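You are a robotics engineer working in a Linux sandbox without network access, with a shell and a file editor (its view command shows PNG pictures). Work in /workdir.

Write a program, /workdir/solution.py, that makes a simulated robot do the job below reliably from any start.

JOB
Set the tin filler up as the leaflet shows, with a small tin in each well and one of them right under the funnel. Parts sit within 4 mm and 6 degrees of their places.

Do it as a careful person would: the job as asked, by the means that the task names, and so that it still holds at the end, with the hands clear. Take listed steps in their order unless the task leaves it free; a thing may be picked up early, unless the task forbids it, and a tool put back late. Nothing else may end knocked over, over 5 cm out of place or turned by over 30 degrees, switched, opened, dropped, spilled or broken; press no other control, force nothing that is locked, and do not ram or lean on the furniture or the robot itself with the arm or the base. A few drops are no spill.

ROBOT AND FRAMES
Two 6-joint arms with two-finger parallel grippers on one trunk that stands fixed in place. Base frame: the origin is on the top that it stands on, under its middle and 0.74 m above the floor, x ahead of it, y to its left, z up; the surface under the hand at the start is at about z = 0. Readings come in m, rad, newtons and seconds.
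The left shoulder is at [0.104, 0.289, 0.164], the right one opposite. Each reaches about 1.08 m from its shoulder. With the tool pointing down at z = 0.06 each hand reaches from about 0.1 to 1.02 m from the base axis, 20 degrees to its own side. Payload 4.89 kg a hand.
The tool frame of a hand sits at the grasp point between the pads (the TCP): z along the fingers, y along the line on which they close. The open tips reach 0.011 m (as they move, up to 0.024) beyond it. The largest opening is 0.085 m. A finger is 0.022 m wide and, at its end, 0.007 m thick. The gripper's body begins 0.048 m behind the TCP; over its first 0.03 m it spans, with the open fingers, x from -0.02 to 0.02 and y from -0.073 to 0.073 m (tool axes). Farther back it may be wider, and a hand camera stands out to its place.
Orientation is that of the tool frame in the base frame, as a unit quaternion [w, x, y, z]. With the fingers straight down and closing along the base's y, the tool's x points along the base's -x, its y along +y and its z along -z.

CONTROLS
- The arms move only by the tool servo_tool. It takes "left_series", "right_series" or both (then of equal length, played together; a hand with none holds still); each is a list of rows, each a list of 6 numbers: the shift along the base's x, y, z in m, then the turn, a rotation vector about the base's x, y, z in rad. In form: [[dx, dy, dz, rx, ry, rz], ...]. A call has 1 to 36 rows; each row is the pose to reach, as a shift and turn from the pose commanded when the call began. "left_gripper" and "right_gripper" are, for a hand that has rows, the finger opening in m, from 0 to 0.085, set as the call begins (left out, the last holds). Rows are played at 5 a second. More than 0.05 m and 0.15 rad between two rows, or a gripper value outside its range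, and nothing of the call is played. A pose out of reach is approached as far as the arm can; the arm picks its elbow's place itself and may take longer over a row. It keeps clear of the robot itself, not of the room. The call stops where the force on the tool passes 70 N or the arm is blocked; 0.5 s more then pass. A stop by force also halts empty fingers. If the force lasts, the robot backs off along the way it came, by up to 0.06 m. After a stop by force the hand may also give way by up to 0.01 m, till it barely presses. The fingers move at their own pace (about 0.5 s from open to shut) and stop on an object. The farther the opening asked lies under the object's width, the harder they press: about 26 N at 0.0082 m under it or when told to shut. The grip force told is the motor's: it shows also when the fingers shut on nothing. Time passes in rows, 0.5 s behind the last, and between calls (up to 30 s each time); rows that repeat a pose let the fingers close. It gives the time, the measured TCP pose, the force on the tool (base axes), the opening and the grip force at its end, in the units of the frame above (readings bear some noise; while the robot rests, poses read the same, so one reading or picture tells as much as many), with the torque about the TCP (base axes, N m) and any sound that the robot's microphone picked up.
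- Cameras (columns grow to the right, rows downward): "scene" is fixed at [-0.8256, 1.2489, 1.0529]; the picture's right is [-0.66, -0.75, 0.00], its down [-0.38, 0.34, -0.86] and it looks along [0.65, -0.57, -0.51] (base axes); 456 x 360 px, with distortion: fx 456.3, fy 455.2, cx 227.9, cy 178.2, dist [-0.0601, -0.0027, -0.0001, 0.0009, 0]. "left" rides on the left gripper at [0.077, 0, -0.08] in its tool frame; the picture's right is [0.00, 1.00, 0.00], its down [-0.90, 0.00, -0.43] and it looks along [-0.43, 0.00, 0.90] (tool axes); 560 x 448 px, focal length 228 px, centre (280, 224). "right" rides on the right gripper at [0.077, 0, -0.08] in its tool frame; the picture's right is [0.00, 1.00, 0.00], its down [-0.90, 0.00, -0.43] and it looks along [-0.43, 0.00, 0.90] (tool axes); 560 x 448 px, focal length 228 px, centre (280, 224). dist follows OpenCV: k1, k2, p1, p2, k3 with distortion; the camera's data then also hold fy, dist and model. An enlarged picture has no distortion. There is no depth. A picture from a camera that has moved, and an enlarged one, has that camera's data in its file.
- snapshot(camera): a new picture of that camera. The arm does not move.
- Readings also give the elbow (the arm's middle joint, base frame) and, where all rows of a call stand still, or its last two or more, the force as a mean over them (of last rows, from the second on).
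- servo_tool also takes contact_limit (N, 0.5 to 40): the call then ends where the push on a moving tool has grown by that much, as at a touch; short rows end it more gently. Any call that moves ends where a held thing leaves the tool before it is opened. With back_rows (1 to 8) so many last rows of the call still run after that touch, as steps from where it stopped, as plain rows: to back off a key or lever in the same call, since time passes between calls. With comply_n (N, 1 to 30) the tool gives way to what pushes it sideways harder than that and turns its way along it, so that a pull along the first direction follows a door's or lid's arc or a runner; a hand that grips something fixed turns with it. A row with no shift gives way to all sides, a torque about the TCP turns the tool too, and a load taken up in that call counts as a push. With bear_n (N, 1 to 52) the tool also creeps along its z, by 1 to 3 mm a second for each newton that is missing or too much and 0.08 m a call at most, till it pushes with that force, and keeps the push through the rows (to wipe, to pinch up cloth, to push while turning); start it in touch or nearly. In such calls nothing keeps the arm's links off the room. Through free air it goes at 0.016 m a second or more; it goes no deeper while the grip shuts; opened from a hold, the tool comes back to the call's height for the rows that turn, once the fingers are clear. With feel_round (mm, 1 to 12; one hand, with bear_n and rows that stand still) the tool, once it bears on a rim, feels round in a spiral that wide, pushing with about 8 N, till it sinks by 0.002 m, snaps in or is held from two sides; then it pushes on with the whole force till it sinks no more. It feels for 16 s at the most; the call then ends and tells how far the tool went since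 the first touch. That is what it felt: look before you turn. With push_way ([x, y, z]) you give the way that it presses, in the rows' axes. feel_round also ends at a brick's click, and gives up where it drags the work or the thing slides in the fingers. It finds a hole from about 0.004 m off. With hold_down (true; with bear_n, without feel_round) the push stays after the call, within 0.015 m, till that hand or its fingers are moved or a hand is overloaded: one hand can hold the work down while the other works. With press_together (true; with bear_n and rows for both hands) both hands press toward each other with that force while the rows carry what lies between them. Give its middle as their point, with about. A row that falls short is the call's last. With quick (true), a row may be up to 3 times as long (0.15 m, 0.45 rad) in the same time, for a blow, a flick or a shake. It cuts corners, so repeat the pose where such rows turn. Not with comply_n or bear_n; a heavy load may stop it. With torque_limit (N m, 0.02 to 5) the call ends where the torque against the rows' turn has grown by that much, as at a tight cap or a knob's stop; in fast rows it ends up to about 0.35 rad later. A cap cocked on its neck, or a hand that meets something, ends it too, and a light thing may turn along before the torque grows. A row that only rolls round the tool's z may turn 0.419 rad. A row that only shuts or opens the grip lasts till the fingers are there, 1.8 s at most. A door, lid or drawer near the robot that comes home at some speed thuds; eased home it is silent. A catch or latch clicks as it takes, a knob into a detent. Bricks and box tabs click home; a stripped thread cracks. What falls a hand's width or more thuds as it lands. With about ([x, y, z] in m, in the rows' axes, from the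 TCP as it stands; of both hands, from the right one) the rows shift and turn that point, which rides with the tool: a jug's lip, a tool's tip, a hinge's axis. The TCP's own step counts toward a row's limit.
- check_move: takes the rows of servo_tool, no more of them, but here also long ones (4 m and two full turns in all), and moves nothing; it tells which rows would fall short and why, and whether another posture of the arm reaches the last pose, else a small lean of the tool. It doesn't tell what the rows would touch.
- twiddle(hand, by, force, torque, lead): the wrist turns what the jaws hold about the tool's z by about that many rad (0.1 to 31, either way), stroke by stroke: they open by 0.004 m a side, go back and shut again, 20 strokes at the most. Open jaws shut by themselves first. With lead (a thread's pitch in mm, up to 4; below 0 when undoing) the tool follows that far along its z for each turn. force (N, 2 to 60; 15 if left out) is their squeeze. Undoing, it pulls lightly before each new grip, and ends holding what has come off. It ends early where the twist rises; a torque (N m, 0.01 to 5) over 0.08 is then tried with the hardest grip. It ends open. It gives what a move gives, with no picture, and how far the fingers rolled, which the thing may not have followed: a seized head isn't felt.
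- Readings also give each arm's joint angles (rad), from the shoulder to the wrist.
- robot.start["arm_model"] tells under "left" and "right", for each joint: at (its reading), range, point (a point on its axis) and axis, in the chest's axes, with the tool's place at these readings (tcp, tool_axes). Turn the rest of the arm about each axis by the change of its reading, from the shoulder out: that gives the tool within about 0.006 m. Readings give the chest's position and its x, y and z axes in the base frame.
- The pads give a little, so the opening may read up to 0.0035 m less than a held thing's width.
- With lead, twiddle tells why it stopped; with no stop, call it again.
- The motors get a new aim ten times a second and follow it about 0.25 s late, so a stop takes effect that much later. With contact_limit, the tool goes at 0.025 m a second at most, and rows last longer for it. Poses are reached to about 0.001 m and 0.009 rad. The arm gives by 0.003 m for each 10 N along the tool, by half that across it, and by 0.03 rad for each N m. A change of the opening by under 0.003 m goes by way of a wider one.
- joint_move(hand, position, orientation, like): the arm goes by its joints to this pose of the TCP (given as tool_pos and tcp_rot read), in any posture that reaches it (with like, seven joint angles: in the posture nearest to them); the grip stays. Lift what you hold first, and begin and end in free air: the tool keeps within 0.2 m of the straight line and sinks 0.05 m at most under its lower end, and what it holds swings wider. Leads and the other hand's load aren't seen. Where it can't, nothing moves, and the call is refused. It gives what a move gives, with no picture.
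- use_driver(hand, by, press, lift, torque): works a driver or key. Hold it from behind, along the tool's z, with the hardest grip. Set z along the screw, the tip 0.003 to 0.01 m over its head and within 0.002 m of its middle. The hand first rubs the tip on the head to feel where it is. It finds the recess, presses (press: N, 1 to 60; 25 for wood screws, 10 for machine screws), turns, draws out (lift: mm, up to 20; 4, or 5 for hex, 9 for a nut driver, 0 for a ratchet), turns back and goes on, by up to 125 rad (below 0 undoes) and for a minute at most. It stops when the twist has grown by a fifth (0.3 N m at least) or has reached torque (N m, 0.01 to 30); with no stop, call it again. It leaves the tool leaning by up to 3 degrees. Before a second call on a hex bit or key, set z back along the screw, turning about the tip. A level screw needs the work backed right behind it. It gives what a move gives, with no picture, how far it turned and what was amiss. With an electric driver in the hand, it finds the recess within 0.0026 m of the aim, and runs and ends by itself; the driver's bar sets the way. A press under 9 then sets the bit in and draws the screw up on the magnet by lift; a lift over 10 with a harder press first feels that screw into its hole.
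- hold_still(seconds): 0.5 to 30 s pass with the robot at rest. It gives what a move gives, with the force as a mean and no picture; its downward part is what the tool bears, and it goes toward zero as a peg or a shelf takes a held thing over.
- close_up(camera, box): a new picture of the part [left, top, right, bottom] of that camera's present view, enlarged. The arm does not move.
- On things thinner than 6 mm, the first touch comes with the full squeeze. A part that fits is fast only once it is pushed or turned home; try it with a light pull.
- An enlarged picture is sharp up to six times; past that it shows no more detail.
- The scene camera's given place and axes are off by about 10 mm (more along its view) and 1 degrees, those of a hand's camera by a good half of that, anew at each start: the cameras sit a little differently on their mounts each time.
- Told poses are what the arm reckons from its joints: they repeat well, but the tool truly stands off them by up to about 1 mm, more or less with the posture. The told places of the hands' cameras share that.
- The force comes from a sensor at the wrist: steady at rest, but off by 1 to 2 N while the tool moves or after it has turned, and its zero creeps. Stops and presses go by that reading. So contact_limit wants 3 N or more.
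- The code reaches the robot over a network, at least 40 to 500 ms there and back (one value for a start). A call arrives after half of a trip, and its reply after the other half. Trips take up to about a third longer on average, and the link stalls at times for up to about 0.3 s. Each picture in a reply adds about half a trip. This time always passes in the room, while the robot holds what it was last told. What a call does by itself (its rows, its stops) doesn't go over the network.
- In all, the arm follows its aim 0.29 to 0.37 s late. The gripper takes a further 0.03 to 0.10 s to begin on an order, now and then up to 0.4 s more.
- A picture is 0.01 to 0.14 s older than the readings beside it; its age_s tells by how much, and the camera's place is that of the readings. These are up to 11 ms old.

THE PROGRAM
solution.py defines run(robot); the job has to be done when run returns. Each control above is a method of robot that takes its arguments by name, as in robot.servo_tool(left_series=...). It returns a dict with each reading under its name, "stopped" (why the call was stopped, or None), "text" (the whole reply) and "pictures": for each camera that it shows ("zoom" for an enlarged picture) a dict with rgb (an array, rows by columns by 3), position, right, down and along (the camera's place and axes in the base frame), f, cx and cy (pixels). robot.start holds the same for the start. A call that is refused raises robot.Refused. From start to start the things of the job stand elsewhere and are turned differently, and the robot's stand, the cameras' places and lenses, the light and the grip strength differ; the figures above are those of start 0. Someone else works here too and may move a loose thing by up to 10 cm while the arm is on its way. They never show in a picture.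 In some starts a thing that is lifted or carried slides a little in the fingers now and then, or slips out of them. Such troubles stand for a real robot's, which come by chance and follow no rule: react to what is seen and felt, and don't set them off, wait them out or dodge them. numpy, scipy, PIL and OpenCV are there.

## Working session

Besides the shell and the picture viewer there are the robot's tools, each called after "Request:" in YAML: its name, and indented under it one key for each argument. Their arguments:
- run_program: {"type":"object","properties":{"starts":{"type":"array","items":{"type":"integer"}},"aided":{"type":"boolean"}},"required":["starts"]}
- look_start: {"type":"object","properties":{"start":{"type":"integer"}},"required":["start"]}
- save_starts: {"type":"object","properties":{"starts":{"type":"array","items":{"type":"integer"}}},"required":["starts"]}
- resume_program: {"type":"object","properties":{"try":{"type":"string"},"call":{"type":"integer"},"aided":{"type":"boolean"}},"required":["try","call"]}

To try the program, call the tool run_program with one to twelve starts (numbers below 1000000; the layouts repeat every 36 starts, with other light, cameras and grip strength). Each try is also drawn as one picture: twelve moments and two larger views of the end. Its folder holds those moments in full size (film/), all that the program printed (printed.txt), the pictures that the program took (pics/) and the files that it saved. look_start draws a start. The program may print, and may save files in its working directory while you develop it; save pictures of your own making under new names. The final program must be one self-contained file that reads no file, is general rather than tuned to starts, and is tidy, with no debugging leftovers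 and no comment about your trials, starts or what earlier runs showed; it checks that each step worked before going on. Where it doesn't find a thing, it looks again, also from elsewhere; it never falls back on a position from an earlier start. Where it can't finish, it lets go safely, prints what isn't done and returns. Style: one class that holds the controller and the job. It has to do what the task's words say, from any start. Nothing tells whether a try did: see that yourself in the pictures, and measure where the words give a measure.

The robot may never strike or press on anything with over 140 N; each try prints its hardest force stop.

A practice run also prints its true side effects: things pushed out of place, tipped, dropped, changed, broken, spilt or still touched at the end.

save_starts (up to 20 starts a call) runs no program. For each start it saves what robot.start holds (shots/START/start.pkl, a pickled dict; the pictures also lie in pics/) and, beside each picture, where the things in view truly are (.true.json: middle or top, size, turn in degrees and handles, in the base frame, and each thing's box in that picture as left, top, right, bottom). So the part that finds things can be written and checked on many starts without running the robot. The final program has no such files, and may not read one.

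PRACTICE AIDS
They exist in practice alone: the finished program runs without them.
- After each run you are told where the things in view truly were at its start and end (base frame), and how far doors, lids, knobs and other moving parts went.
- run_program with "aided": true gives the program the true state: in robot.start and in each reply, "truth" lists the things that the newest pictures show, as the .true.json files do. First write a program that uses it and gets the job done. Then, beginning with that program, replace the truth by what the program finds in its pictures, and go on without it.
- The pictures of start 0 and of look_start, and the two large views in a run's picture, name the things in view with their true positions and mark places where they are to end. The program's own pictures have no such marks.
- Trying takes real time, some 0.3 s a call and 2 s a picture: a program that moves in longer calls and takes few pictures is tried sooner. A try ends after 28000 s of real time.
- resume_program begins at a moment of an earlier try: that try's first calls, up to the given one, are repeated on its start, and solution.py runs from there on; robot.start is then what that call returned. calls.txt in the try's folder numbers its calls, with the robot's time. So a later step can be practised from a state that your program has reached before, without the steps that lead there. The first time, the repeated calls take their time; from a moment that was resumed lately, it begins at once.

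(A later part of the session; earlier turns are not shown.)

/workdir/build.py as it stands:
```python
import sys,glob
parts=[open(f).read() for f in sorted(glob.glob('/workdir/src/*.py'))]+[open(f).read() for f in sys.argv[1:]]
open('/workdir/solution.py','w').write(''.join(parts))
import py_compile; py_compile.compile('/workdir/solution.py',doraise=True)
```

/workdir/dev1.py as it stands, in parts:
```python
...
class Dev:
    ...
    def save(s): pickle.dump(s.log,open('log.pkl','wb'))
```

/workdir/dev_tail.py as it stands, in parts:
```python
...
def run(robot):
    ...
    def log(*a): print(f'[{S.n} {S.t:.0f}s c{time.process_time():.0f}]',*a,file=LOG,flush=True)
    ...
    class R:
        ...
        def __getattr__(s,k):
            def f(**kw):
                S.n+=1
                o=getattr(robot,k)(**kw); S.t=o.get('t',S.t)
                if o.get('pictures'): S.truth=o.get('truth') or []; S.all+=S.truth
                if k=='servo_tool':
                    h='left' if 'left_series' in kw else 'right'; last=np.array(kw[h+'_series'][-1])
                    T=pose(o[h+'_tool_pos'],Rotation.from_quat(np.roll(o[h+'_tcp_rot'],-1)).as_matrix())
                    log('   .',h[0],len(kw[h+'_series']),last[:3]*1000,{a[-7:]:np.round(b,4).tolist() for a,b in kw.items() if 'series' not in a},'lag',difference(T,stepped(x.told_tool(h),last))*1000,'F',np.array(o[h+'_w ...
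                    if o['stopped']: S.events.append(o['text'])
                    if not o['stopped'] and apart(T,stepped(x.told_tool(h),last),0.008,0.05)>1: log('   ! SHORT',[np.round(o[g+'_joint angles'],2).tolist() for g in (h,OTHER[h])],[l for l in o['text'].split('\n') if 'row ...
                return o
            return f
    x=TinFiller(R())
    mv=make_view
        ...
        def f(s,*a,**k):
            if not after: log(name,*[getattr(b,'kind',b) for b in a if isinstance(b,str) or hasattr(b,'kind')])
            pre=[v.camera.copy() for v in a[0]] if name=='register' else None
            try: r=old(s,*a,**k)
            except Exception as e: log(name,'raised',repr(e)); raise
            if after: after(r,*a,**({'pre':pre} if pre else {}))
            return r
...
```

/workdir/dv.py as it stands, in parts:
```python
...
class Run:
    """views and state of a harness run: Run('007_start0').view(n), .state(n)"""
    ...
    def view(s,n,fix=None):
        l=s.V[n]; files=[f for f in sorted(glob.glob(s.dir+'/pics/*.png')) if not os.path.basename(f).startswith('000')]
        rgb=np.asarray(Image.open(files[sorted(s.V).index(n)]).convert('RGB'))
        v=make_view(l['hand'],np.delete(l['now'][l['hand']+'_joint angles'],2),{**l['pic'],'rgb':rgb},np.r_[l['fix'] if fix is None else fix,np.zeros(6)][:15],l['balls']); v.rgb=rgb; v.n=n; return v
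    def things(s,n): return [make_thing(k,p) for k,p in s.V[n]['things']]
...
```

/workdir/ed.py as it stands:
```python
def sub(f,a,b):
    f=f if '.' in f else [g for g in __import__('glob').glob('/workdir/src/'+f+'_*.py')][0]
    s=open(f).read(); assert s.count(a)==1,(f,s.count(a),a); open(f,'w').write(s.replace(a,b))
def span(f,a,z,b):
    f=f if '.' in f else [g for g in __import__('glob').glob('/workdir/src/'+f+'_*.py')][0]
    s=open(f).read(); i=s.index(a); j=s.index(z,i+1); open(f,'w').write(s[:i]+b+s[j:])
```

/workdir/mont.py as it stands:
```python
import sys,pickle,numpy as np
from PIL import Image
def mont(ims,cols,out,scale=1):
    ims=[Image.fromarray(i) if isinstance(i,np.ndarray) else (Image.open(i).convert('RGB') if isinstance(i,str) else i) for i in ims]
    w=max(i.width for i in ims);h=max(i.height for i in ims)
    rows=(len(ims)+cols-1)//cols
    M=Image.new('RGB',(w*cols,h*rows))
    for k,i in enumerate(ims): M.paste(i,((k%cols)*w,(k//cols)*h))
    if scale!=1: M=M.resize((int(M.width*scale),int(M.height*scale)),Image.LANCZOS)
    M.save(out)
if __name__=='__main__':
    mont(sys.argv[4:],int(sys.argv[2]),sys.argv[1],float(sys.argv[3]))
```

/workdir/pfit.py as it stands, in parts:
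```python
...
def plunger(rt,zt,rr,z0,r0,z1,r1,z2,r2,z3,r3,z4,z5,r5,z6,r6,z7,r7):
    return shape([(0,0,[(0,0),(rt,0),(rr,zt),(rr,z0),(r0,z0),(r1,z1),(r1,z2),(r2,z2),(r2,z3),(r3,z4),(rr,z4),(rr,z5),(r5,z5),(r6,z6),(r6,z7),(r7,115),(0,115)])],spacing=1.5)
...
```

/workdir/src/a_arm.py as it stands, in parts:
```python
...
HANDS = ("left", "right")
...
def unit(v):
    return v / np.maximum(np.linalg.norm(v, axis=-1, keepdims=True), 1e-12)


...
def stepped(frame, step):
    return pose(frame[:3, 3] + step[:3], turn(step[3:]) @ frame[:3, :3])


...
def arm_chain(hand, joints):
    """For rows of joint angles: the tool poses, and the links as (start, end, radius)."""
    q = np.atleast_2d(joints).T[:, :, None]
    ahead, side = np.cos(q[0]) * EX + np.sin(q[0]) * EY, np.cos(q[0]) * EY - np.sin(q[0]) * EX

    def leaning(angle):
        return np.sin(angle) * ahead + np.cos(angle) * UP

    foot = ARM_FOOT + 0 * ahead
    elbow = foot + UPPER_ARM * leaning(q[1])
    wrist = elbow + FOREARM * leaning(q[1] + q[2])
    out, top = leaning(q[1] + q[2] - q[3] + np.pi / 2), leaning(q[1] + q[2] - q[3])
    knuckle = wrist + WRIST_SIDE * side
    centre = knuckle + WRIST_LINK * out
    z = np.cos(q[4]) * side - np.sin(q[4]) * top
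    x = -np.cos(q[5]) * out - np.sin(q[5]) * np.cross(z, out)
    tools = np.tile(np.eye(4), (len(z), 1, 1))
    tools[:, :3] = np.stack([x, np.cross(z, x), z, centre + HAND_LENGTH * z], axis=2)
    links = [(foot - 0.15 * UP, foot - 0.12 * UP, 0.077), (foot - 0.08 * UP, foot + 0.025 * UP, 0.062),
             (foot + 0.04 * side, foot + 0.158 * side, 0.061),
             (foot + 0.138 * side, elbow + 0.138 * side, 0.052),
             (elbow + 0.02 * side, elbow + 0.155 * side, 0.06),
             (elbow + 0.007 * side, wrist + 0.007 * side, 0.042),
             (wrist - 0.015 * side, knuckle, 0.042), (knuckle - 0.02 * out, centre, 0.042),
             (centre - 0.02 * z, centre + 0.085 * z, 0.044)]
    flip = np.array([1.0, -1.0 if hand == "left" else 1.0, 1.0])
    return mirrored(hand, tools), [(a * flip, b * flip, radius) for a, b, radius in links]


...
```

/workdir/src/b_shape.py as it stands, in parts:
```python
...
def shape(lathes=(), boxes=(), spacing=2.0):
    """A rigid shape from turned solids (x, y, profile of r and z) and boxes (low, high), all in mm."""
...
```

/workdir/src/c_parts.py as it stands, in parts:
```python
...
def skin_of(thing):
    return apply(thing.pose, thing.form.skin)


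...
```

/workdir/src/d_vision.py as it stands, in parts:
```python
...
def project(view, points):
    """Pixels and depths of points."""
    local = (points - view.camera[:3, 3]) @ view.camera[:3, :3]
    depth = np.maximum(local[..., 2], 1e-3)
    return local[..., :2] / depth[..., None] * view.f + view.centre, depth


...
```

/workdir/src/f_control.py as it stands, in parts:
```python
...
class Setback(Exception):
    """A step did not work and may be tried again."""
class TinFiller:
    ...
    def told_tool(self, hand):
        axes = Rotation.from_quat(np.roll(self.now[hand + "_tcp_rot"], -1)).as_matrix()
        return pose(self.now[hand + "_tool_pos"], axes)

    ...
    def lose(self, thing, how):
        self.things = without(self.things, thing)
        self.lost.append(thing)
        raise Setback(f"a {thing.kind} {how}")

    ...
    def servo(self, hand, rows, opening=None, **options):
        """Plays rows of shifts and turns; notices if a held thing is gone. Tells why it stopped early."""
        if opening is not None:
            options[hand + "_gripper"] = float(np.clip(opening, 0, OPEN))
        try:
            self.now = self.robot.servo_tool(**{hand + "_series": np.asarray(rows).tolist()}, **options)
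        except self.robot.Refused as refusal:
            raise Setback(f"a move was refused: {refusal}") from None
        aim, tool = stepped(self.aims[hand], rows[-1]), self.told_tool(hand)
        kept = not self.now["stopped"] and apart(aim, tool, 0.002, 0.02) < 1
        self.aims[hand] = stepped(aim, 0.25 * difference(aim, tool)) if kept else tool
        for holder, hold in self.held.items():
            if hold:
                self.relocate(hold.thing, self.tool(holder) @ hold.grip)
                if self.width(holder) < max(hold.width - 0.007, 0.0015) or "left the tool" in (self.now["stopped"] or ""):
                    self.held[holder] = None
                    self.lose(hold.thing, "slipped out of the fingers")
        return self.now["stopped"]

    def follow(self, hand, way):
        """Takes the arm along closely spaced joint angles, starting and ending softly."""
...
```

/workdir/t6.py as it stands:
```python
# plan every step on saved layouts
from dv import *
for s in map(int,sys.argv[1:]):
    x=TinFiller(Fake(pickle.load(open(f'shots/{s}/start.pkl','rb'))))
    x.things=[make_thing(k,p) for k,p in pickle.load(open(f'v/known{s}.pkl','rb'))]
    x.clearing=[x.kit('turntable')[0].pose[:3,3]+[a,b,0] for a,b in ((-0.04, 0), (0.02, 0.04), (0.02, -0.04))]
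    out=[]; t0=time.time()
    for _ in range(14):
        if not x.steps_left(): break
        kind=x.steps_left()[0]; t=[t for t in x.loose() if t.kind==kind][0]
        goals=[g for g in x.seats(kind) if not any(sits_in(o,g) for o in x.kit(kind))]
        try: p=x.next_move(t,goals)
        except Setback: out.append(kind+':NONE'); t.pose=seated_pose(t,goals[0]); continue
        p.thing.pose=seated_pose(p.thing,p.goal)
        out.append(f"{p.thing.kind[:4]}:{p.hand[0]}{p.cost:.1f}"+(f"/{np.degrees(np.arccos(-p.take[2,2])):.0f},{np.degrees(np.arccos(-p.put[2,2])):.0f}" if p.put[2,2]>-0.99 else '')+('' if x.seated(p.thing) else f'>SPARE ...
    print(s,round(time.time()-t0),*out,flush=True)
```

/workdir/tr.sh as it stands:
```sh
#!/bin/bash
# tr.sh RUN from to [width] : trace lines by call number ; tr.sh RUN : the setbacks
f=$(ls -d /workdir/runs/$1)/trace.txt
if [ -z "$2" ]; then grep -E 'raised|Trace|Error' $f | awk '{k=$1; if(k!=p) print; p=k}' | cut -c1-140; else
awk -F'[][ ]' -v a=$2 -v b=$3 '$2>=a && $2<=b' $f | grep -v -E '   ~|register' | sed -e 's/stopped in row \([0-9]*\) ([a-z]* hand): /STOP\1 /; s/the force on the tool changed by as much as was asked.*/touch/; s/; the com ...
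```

View /workdir/v/a.png

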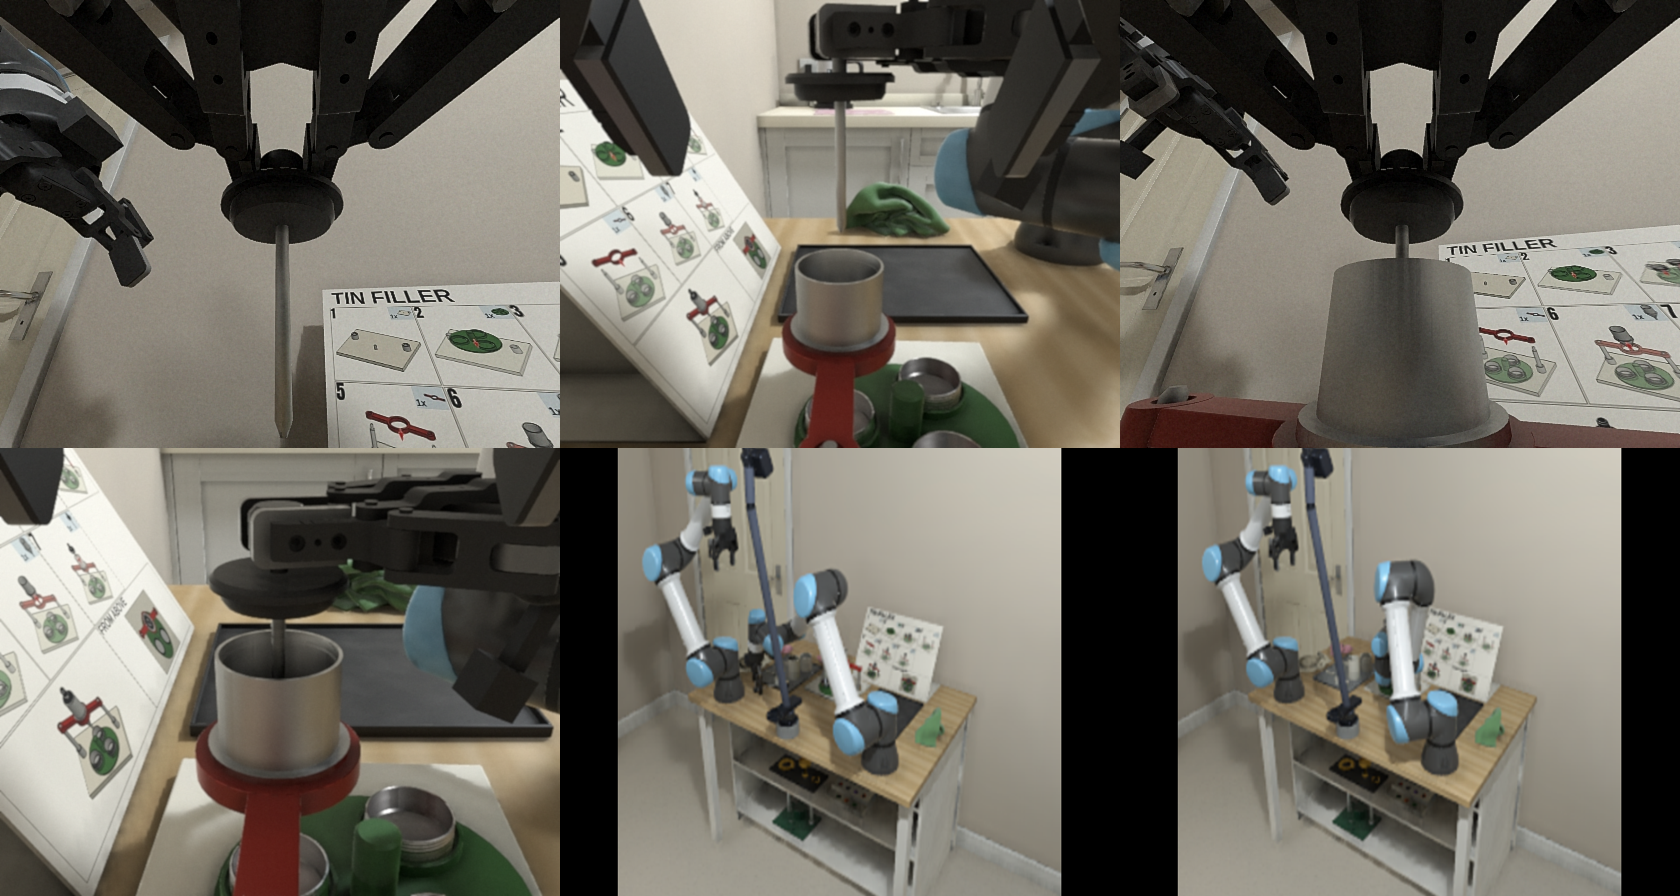

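```bash
cd /workdir; cat > t37.py <<'E'
from dv import *
R=Run('021_start88')
P=np.array([0.25,-0.1,0.03]); ims=[]
for n in R.V:
    if n<60 or 380<n<400:
        l=R.V[n]['pic']; d=P-np.array(l['position']); u=np.array([d@l['right'],d@l['down']])/(d@l['along'])*l['f']+[l['cx'],l['cy']]
        if 120<u[0]<440 and 80<u[1]<300: ims.append((n,round(l['f'])))
print(ims)
pick=[n for n,f in ims][::max(1,len(ims)//5)][:5]
I=[]
for n in pick:
    v=R.view(n); im=v.rgb.copy()
    for p in ([0.292,-0.13,0],[0.194,-0.048,0]): cv2.circle(im,tuple(project(v,np.array(p))[0].astype(int)),4,(255,0,0),-1)
    I.append(im[::-1,::-1])
I.append(np.asarray(Image.open('runs/021_start88/film/10_953s.png').convert('RGB')));print(I[-1].shape); h,w=I[-1].shape[:2]
I[-1]=cv2.resize(I[-1][int(h*.3):int(h*.7),int(w*.35):int(w*.7)],(560,448),interpolation=cv2.INTER_CUBIC)
I+=[I[0]*0]*(6-len(I))
Image.fromarray(np.vstack([np.hstack(I[:3]),np.hstack(I[3:])])).save('v/a.png')
for t in R.D['events']:
    if 'leant' in t: print([l.split(':')[-1] for l in t.split('\n') if l.startswith(('right_tool','right_joint')) or 'leant' in l])
E
python3 t37.py
```

```text
[(7, 228), (13, 228), (20, 228), (22, 536), (31, 228), (41, 228)]
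(400, 640, 3)
[' [0.4288, 0.0017, 0.1978]', ' [0.873, 0.745, 0.0, 2.189, 4.529, 2.217, -0.012]', 'the right forearm leant on something, up to 73 N']
[' [0.4284, -0.0008, 0.1988]', ' [0.871, 0.745, 0.0, 2.192, 4.54, 2.215, -0.014]', 'the right forearm leant on something, up to 73 N']
[' [0.4284, 0.0019, 0.1973]', ' [0.874, 0.744, 0.0, 2.189, 4.524, 2.218, -0.01]', 'the right forearm leant on something, up to 68 N']
[' [0.4278, 0.0001, 0.1979]', ' [0.873, 0.744, 0.0, 2.194, 4.534, 2.215, -0.01]', 'the right forearm leant on something, up to 72 N']
[' [0.4284, 0.0003, 0.197]', ' [0.871, 0.745, 0.0, 2.194, 4.531, 2.215, -0.009]', 'the right forearm leant on something, up to 75 N']
[' [0.4284, -0.001, 0.1979]', ' [0.869, 0.745, 0.0, 2.196, 4.54, 2.211, -0.009]', 'the right forearm leant on something, up to 72 N']
[' [0.4281, 0.0037, 0.1964]', ' [0.878, 0.744, 0.0, 2.189, 4.517, 2.218, -0.003]', 'the right forearm leant on something, up to 71 N']
[' [0.4276, 0.0028, 0.1971]', ' [0.876, 0.744, 0.0, 2.189, 4.526, 2.217, -0.005]', 'the right forearm leant on something, up to 98 N']
[' [0.4267, 0.0018, 0.1978]', ' [0.878, 0.744, 0.0, 2.19, 4.529, 2.222, -0.014]', 'the right forearm leant on something, up to 73 N']
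[' [0.4266, 0.0004, 0.1984]', ' [0.876, 0.744, 0.0, 2.192, 4.536, 2.22, -0.014]', 'the right forearm leant on something, up to 73 N']
[' [0.4266, 0.0011, 0.1979]', ' [0.876, 0.744, 0.0, 2.192, 4.531, 2.22, -0.012]', 'the right forearm leant on something, up to 73 N']
[' [0.4264, -0.0003, 0.1987]', ' [0.874, 0.744, 0.0, 2.194, 4.54, 2.217, -0.012]', 'the right forearm leant on something, up to 73 N']
[' [0.4295, 0.0018, 0.198]', ' [0.871, 0.745, 0.0, 2.187, 4.529, 2.215, -0.01]', 'the right forearm leant on something, up to 71 N']
[' [0.4288, 0.0001, 0.1993]', ' [0.869, 0.745, 0.0, 2.19, 4.54, 2.213, -0.012]', 'the right forearm leant on something, up to 73 N']
[' [0.4283, 0.0031, 0.1991]', ' [0.876, 0.745, 0.0, 2.185, 4.531, 2.218, -0.019]', 'the right forearm leant on something, up to 69 N']
[' [0.428, 0.0017, 0.2005]', ' [0.874, 0.745, 0.0, 2.185, 4.54, 2.215, -0.019]', 'the right forearm leant on something, up to 73 N']
```

View /workdir/v/a.png

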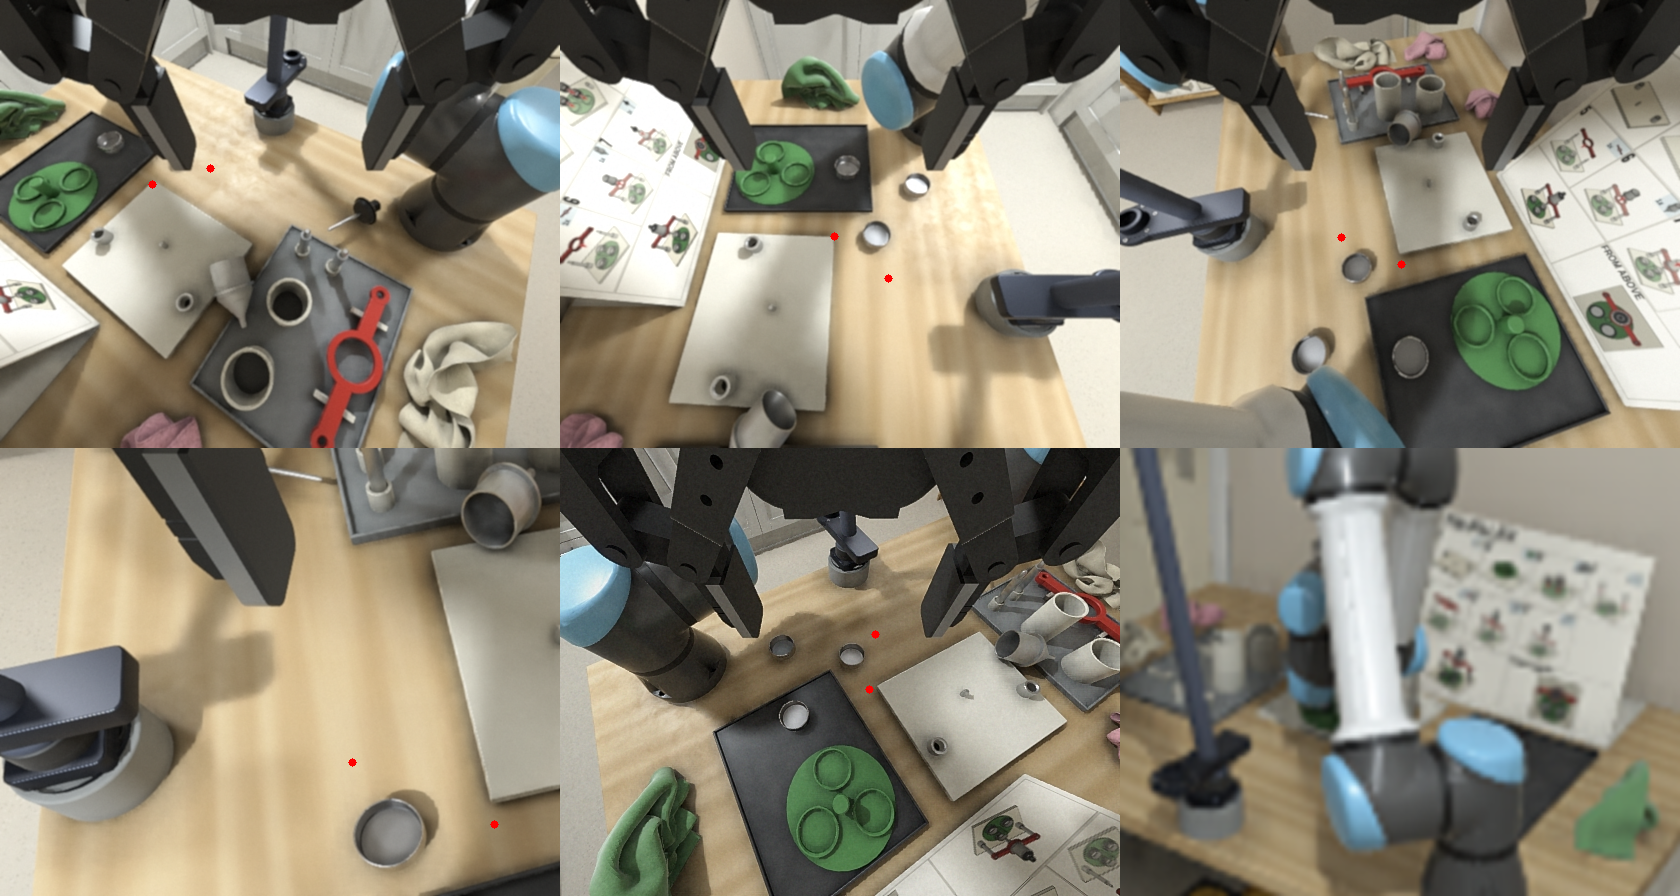

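```bash
cd /workdir; cat > t38.py <<'E'
from dv import *
rows=[]
for d in sorted(glob.glob('runs/0*_start*')):
    if os.path.exists(d+'/log.pkl') and d>'runs/009':
        R=Run(d[5:]); best={}
        for n,l in R.V.items():
            for h in HANDS:
                q=np.delete(l['now'][h+'_joint angles'],2); L=arm_chain(h,q)[1]
                w=L[5][1][0]; f=unit(w-L[5][0][0]); out=unit(L[7][1][0]-L[7][0][0])
                if w[2]<0.24:
                    tree=cKDTree(np.concatenate([skin_of(t) for t in R.things(n)]+[[[0,0,-1]]]))
                    e=w+0.05*f
                    rows.append((min(e[2],tree.query(e)[0])-0.042,d[5:],n,h,w[2].round(3),f[2].round(2),out[2].round(2)))
seen=set()
for r in sorted(rows):
    if r[1] not in seen: seen.add(r[1]); print(round(r[0],3),*r[1:])
E
python3 t38.py | head -12
```

```text
-0.001 021_start88 422 right 0.104 -0.97 1.0
0.004 015_start16 344 right 0.107 -0.97 1.0
0.004 019_start42 149 left 0.145 -0.9 0.68
0.004 019_start39 170 left 0.136 -0.85 0.59
0.005 010_start3 171 left 0.128 -0.87 0.68
0.006 016_start22 120 left 0.142 -0.81 0.71
0.007 015_start17 148 left 0.149 -0.9 0.66
0.008 009_start26 141 left 0.174 -0.75 0.42
0.011 019_start70 296 right 0.11 -0.97 1.0
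0.023 016_start23 224 left 0.135 -0.85 0.6
0.027 009_start8 169 left 0.151 -0.88 0.6
0.029 021_start72 312 right 0.132 -0.97 0.96
```

```bash
cd /workdir; cat > e1.py <<'E'
from ed import *
sub('a','(elbow + 0.007 * side, wrist + 0.007 * side, 0.042),','(elbow + 0.007 * side, wrist + 0.007 * side + 0.055 * leaning(q[1] + q[2]), 0.042),')
sub('f','''                    self.lose(hold.thing, "slipped out of the fingers")
        return self.now["stopped"]''','''                    self.lose(hold.thing, "slipped out of the fingers")
        if "blocked" in stopped and np.any(rows):
            raise Setback(f"the {hand} arm was blocked")
        return stopped''')
sub('f','''        aim, tool = stepped(self.aims[hand], rows[-1]), self.told_tool(hand)
        kept = not self.now["stopped"] and''','''        aim, tool, stopped = stepped(self.aims[hand], rows[-1]), self.told_tool(hand), self.now["stopped"] or ""
        kept = not stopped and''')
sub('f','''"left the tool" in (self.now["stopped"] or ""):''','''"left the tool" in stopped:''')
E
python3 e1.py; cp p1.txt q1.txt; cp p2.txt q2.txt; (python3 t6.py 0 1 2 3 4 5 7 8 9 10 11 13 14 15 16 > p1.txt 2>&1 &  python3 t6.py $(seq 17 33) > p2.txt 2>&1; wait); cat > cmp.py <<'E'
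import re
g=lambda fs:{l.split()[0]:l.split()[2:] for f in fs for l in open(f)}
A,B=g(['q1.txt','q2.txt']),g(['p1.txt','p2.txt'])
for k in B:
    a=[x for x in A.get(k,[]) if x not in B[k]]; b=[x for x in B[k] if x not in A.get(k,[])]
    if a or b: print(k,*a,' => ',*b)
E
python3 cmp.py; grep -h -o 'stopped in row [0-9]* ([a-z]* hand): [a-z ()]*' runs/0{1,2}*/trace.txt | sed 's/.*hand): //' | sort | uniq -c
```

```text
0 post:l1.1/47,45 plun:l8.6/34,90>SPARE0 funn:r3.5/21,75 plun:l0.5/45,45  =>  post:l1.2/47,45 plun:r7.3/34,18>SPARE72 funn:r4.6/21,75 plun:l1.7/28,45
1 post:l1.3/45,45 post:l1.3/45,45 plun:l2.1/45,45  =>  post:l1.4/45,45 post:r1.3/45,45 plun:r3.3/15,75
2 post:l1.0/45,45 plun:r0.9/27,45  =>  post:r1.0/45,45 plun:r1.8/27,45
3 tin:l1.1/45,45>SPARE0 tin:r0.9 plun:l2.1/45,45  =>  tin:l1.2/45,45>SPARE0 tin:r0.3 plun:l3.8/42,60
4 post:l1.2/44,45  =>  post:r1.5/44,45
8 plun:l2.3/48,45  =>  plun:l2.4/48,45
10 tin:l0.7/45,45>SPARE0 tin:r0.7 funn:l2.3/34,45>SPARE0 plun:r2.1/31,60  =>  tin:r0.7/45,45>SPARE0 tin:l1.0 funn:r2.7/34,45>SPARE0 plun:r3.4/16,75
11 plun:r0.8/27,45  =>  plun:r1.5/27,45
13 plun:l3.9/53,45  =>  plun:r5.1/22,75
14 funn:r1.2/28,45  =>  funn:l1.3/28,45
15 post:l1.2/45,45  =>  post:r1.2
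16 funn:l1.0/32,45>SPARE0 plun:r8.5/15,90  =>  funn:r1.7/32,45>SPARE0 plun:r4.7/15,18>SPARE72 plun:r2.0/14,60
17 tin:l0.4/45,45>SPARE0  =>  tin:l0.6/45,45>SPARE0
18 plun:l1.2/46,45  =>  plun:l1.3/46,45
19 post:l1.0/45,45  =>  post:r1.1/45,45
20 post:l0.9/44,45  =>  post:r1.0/44,45
23 plun:l3.5/53,45  =>  plun:r4.0/16,75
24 tin:r0.5/45,45>SPARE0 tin:r1.0 funn:l0.8/28,45 plun:r8.0/15,18>SPARE72 plun:r1.2/28,45  =>  tin:r0.6/45,45>SPARE0 tin:r0.3 funn:r1.4/28,45 plun:l7.5/33,75
26 plun:l1.7/31,45  =>  plun:r2.2/16,60
30 tin:r0.5/45,45>SPARE0  =>  tin:r0.8/45,45>SPARE0
33 plun:l1.9/31,60  =>  plun:l2.6/34,60
     22 the arm was blocked (forearm on something outside)
    435 the force on the tool changed by as much as was asked
     21 the held thing left the tool
```

```bash
cd /workdir; python3 - <<'E'
s=open('dev_tail.py').read()
s=s.replace("""                    if o['stopped']: S.events.append(o['text'])
""","""                    if o['stopped']: S.events.append(o['text'])
                    for l in o['text'].split('\\n'):
                        if l.strip() and not l.startswith(('t:','left_','right_','left joints','right joints','chest','stopped')): log('   TEXT',l[:200])
""")
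open('dev_tail.py','w').write(s)
E
grep -E 'plan tin.*take' runs/021_start60/trace.txt | cut -c1-170; ./tr.sh 021_start60 228 252 150 | awk '!/\] fit/ || !s[$1]++';  ./tr.sh 021_start60 268 296 150 | awk '!/\] fit/ || !s[$1]++' | grep -v G0.085
```

```text
[121 282s c109] plan tin 3 0.0 [] left 0.6 0.052 take [ 142.5 -238.    30. ] [  0.   0. -10.] put [300.9 -59.6  48. ] [  0.   0. -10.]
[149 338s c123] plan tin 3 0.0 [] right 0.71 0.052 take [ 261.2 -323.2   29.5] [-6.8 -1.8 -7.1] put [ 361.6 -325.4   29.5] [-6.8 -1.8 -7.1]
[177 397s c130] plan tin 2 0.0 [] right 1.26 0.052 take [ 347.6 -329.1   35. ] [  0.   0. -10.] put [265.7  19.6  48. ] [  0.   0. -10.]
[207 464s c137] plan tin 3 0.0 [] right 0.47 0.052 take [ 284.3 -386.1   29.5] [-5.  -5.  -7.1] put [ 414.9 -356.6   29.5] [-3.5 -6.1 -7.1]
[234 512s c143] plan tin 1 0.0 [] right 0.74 0.052 take [ 407.4 -369.    35. ] [  0.   0. -10.] put [351.9  10.5  48. ] [  0.   0. -10.]
[289 614s c157] plan tin 1 0.0 [] right 0.73 0.052 take [ 408.5 -369.8   35. ] [  0.   0. -10.] put [352.3  10.7  48. ] [  0.   0. -10.]
[228 505s] . r 18 [0.5 0.1 90. ] {L18} lag [1. -0. 0.1 0. 0. 0. ] F [0.1 -0.3 0.3] w63.1 g0.0 
[230 505s] refit tin [229, 230] sup 0.58 share 2.00 moved [0.2 0.1 0.4] err[0.5 -0.1 0. ] T0.0/0
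[230 505s] do_step tin
[230 505s] confirm tin
[231 508s] . r 5 [54.4 95.1 47.3] {G0.085} lag [-0.3 -0. -0.6 3.1 2.5 1.1] F [0.9 0.1 0.9] w85.1 g0.0 
[233 512s] . r 14 [-104.2 -115.4 -57. ] {G0.085} lag [-0.6 -0.2 1. -2.8 4.8 -3.4] F [2.3 0. 0.6] w85.1 g0.0 
[234 512s] refit tin [232, 234] sup 0.56 share 2.00 moved [-0.1 0.1 0. ] err[0.4 -0. 0. ] T0.0/0
[234 512s] plan tin 1 0.0 [] right 0.74 0.052 take [407.4 -369. 35. ] [0. 0. -10.] put [351.9 10.5 48. ] [0. 0. -10.]
[234 512s] grasp
[235 520s] . r 19 [28. -16.1 4.7] {G0.085} lag [0.8 0.4 -0.2 1.7 4.5 1. ] F [2.1 -0.5 -2.5] w85.1 g0.1 
[236 520s] fit tin [236] sup 0.48 share 0.96 moved [0.1 -0.2 0. ] err[0.5 -0.2 0. ] T0.0/0
[237 524s] . r 14 [0.2 -0.1 -69.9] {L7, G0.064} lag [-0.2 -0.2 -0.4 2. 1. -0. ] F [0.6 0.2 1.2] w63.8 g0.1 
[238 524s] fit tin [238] sup 0.51 share 1.00 moved [-0. -0. 0.] err[0.5 -0.2 0. ] T0.0/0
[239 527s] . r 9 [-0.1 -0. -40. ] {L7, G0.064} lag [-0.4 -0. 0.2 0.6 -0. 0. ] F [-0.6 -0.4 -1. ] w63.8 g0.1 
[240 527s] fit tin [240] sup 0.51 share 1.00 moved [0.1 0.1 0. ] err[0.6 -0.1 0. ] T0.0/0
[241 528s] . r 1 [-0. 0.1 0. ] {L7, G0.064} lag [0.1 -0. 0. 0.6 -0. 0. ] F [0. -0.1 -0.4] w63.8 g0.1 
[242 530s] . r 3 [0. 0. 0.] {G0.043} lag [0. 0. 0. 0. 0. 0.] F [-0.1 -0.2 -0.4] w50.9 g33.9 
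[242 530s] carry
[243 534s] . r 16 [0.1 0. 80. ] {L18} lag [0.6 -0.2 -0.1 -1.3 0.1 -0.1] F [0.2 -0.2 0.3] w50.9 g33.7 
[244 538s] . l 17 [-265.8 395.2 379.7] {G0.085} lag [0.5 -0.1 -0.3 5.9 3.6 3.1] F [-1.8 -2. -0.6] w85.1 g0.1 
[245 542s] . r 15 [-55.7 379.4 21. ] {} lag [-0.2 0.4 -0.2 -1.9 -6.7 4. ] F [0.4 -0.4 -0.7] w50.9 g33.6 
[246 546s] . l 13 [318.8 -51. -322.5] {G0.085} lag [-0.4 -0.7 0.3 0.8 -1.5 -1.9] F [-3.1 -0.5 -1.2] w85.1 g0.0 
[248 546s] fit tin [247, 248] sup 0.40 share 1.31 moved [-0.5 -0.5 5.6] err[0. -0.1 1. ] T1.0/1
[249 551s] . r 16 [0.8 0.4 -79.7] {L10} lag [-0.4 -0.3 0.1 -4.4 1.6 -3. ] F [-0.5 -0.4 0.1] w50.9 g33.8 
[251 551s] fit tin [250, 251] sup 0.44 share 1.27 moved [0.1 0.4 -0.4] err[0.5 0.1 -0.3] T0.5/0
[252 553s] . r 1 [-0.3 -0.5 -2.6] {L10} lag [0.4 0.1 0.1 6.9 3.2 0.1] F [0.3 -0.4 0. ] w50.9 g33.6 
[269 568s] fit tin [268, 269] sup 0.42 share 1.28 moved [-0.1 -0.2 -0.2] err[-0.4 -0. -0.2] T0.0/1
[270 569s] . r 1 [0.6 -0.1 -2.8] {L10} lag [0.2 -0.5 0.2 2.3 0.2 0. ] F [-0.4 -0.9 -0.3] w50.9 g33.9 
[271 571s] . r 3 [0.1 -0.1 -12.9] {L5} lag [-0. -0.2 -6.6 -1.4 0.4 -0. ] F [-0.2 0.2 0.8] w50.9 g33.6 STOP3 touch
[272 572s] . r 2 [0.2 -0.6 -6.5] {L14} lag [0.1 -0.5 -6.5 0.3 0.6 -0. ] F [-0.4 -0.6 1.8] w50.9 g33.7 STOP2 touch
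[273 573s] . r 2 [0. 0. 9.5] {L25} lag [0.4 0.2 0.3 0. 0. 0. ] F [-0.4 0.8 -0.9] w50.9 g33.6 
[273 573s] carry raised Setback('a tin does not go into its place')
[273 573s] do_step raised Setback('a tin does not go into its place')
[273 573s] put_back right
[274 577s] . r 14 [-0.3 -0.2 69.7] {L18} lag [-0.2 0.1 -0.3 0. 0. 0. ] F [1.1 -0.6 1.1] w50.9 g34.1 
[275 581s] . r 15 [54.5 -380.5 -11.6] {} lag [-0. 0.3 0.1 -1.6 1.2 0. ] F [0.4 -1.1 0.6] w50.9 g33.6 
[276 586s] . r 19 [-0. -0.4 -91.8] {L4} lag [-0.5 -0.3 -6.9 1.2 -0.9 -0. ] F [0.6 0.3 1.5] w50.9 g33.8 STOP19 touch
[276 586s] let_go right
[277 587s] . r 3 [0. 0. 0.] {G0.063} lag [0. 0. 0. 0. 0. 0.] F [0.5 0.2 -0.1] w63.1 g0.0 
[278 590s] . r 9 [-0. 0. 40.] {L10} lag [0.4 -0.5 0.3 0. 0. 0. ] F [-0.4 -0.1 0. ] w63.1 g0.0 
[279 593s] . r 14 [-0.3 0.4 69.8] {L18} lag [-0.1 0.6 -0.2 0. 0. 0. ] F [-0.1 -0.4 0.4] w63.1 g0.1 
[279 593s] review
[285 604s] refit base [281, 283, 285] sup 0.50 share 2.15 moved [0. -0.1 0. ] err[0.2 -0.7 1.1] T0.0/0 Y173.8/174.0
[285 604s] refit turntable [281, 283, 285] sup 0.41 share 2.41 moved [0.5 0.3 0. ] err[0.7 0.3 0. ] T0.0/0 Y54.1/-66.0
[285 604s] refit tin [281, 283, 285] sup 0.36 share 2.63 moved [0.1 0.1 0. ] err[0.8 -0.6 -0. ] T0.0/0
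[285 604s] refit tin [281, 283, 285] sup 0.37 share 2.74 moved [0.1 -0.1 0. ] err[0.6 -0.4 -0. ] T0.0/0
[285 604s] do_step tin
[285 604s] confirm tin
[289 614s] refit tin [287, 289] sup 0.55 share 2.00 moved [0.6 -0.1 -0. ] err[0.5 -0.8 0. ] T0.0/0
[289 614s] plan tin 1 0.0 [] right 0.73 0.052 take [408.5 -369.8 35. ] [0. 0. -10.] put [352.3 10.7 48. ] [0. 0. -10.]
[289 614s] grasp
[291 620s] fit tin [291] sup 0.52 share 0.96 moved [-0.4 0. 0. ] err[0.2 -0.8 0. ] T0.0/0
[292 624s] . r 14 [-0.2 0.1 -69.9] {L7, G0.064} lag [-0.4 0.2 -0.5 1.5 -0.3 -0. ] F [-0.5 -0.5 0. ] w63.8 g0.0 
[293 624s] fit tin [293] sup 0.49 share 1.00 moved [0.1 0.1 0. ] err[0.2 -0.7 0. ] T0.0/0
[294 627s] . r 8 [-0. 0.1 -40. ] {L7, G0.064} lag [-0. 0. -0.2 0.3 -0.4 0. ] F [0.3 0. 0.1] w63.8 g0.1 
[295 627s] fit tin [295] sup 0.47 share 1.00 moved [0.2 0.3 0. ] err[0.5 -0.4 0. ] T0.0/0
[296 628s] . r 1 [0.2 0.3 -0. ] {L7, G0.064} lag [0.2 0.3 -0. 0.3 -0.4 0. ] F [0.4 -0.1 -0.2] w63.8 g0.1 
```

```bash
cd /workdir; python3 build.py dev_tail.py; rm -rf src_bak_022; cp -r src src_bak_022
```

```text
(no output)
```

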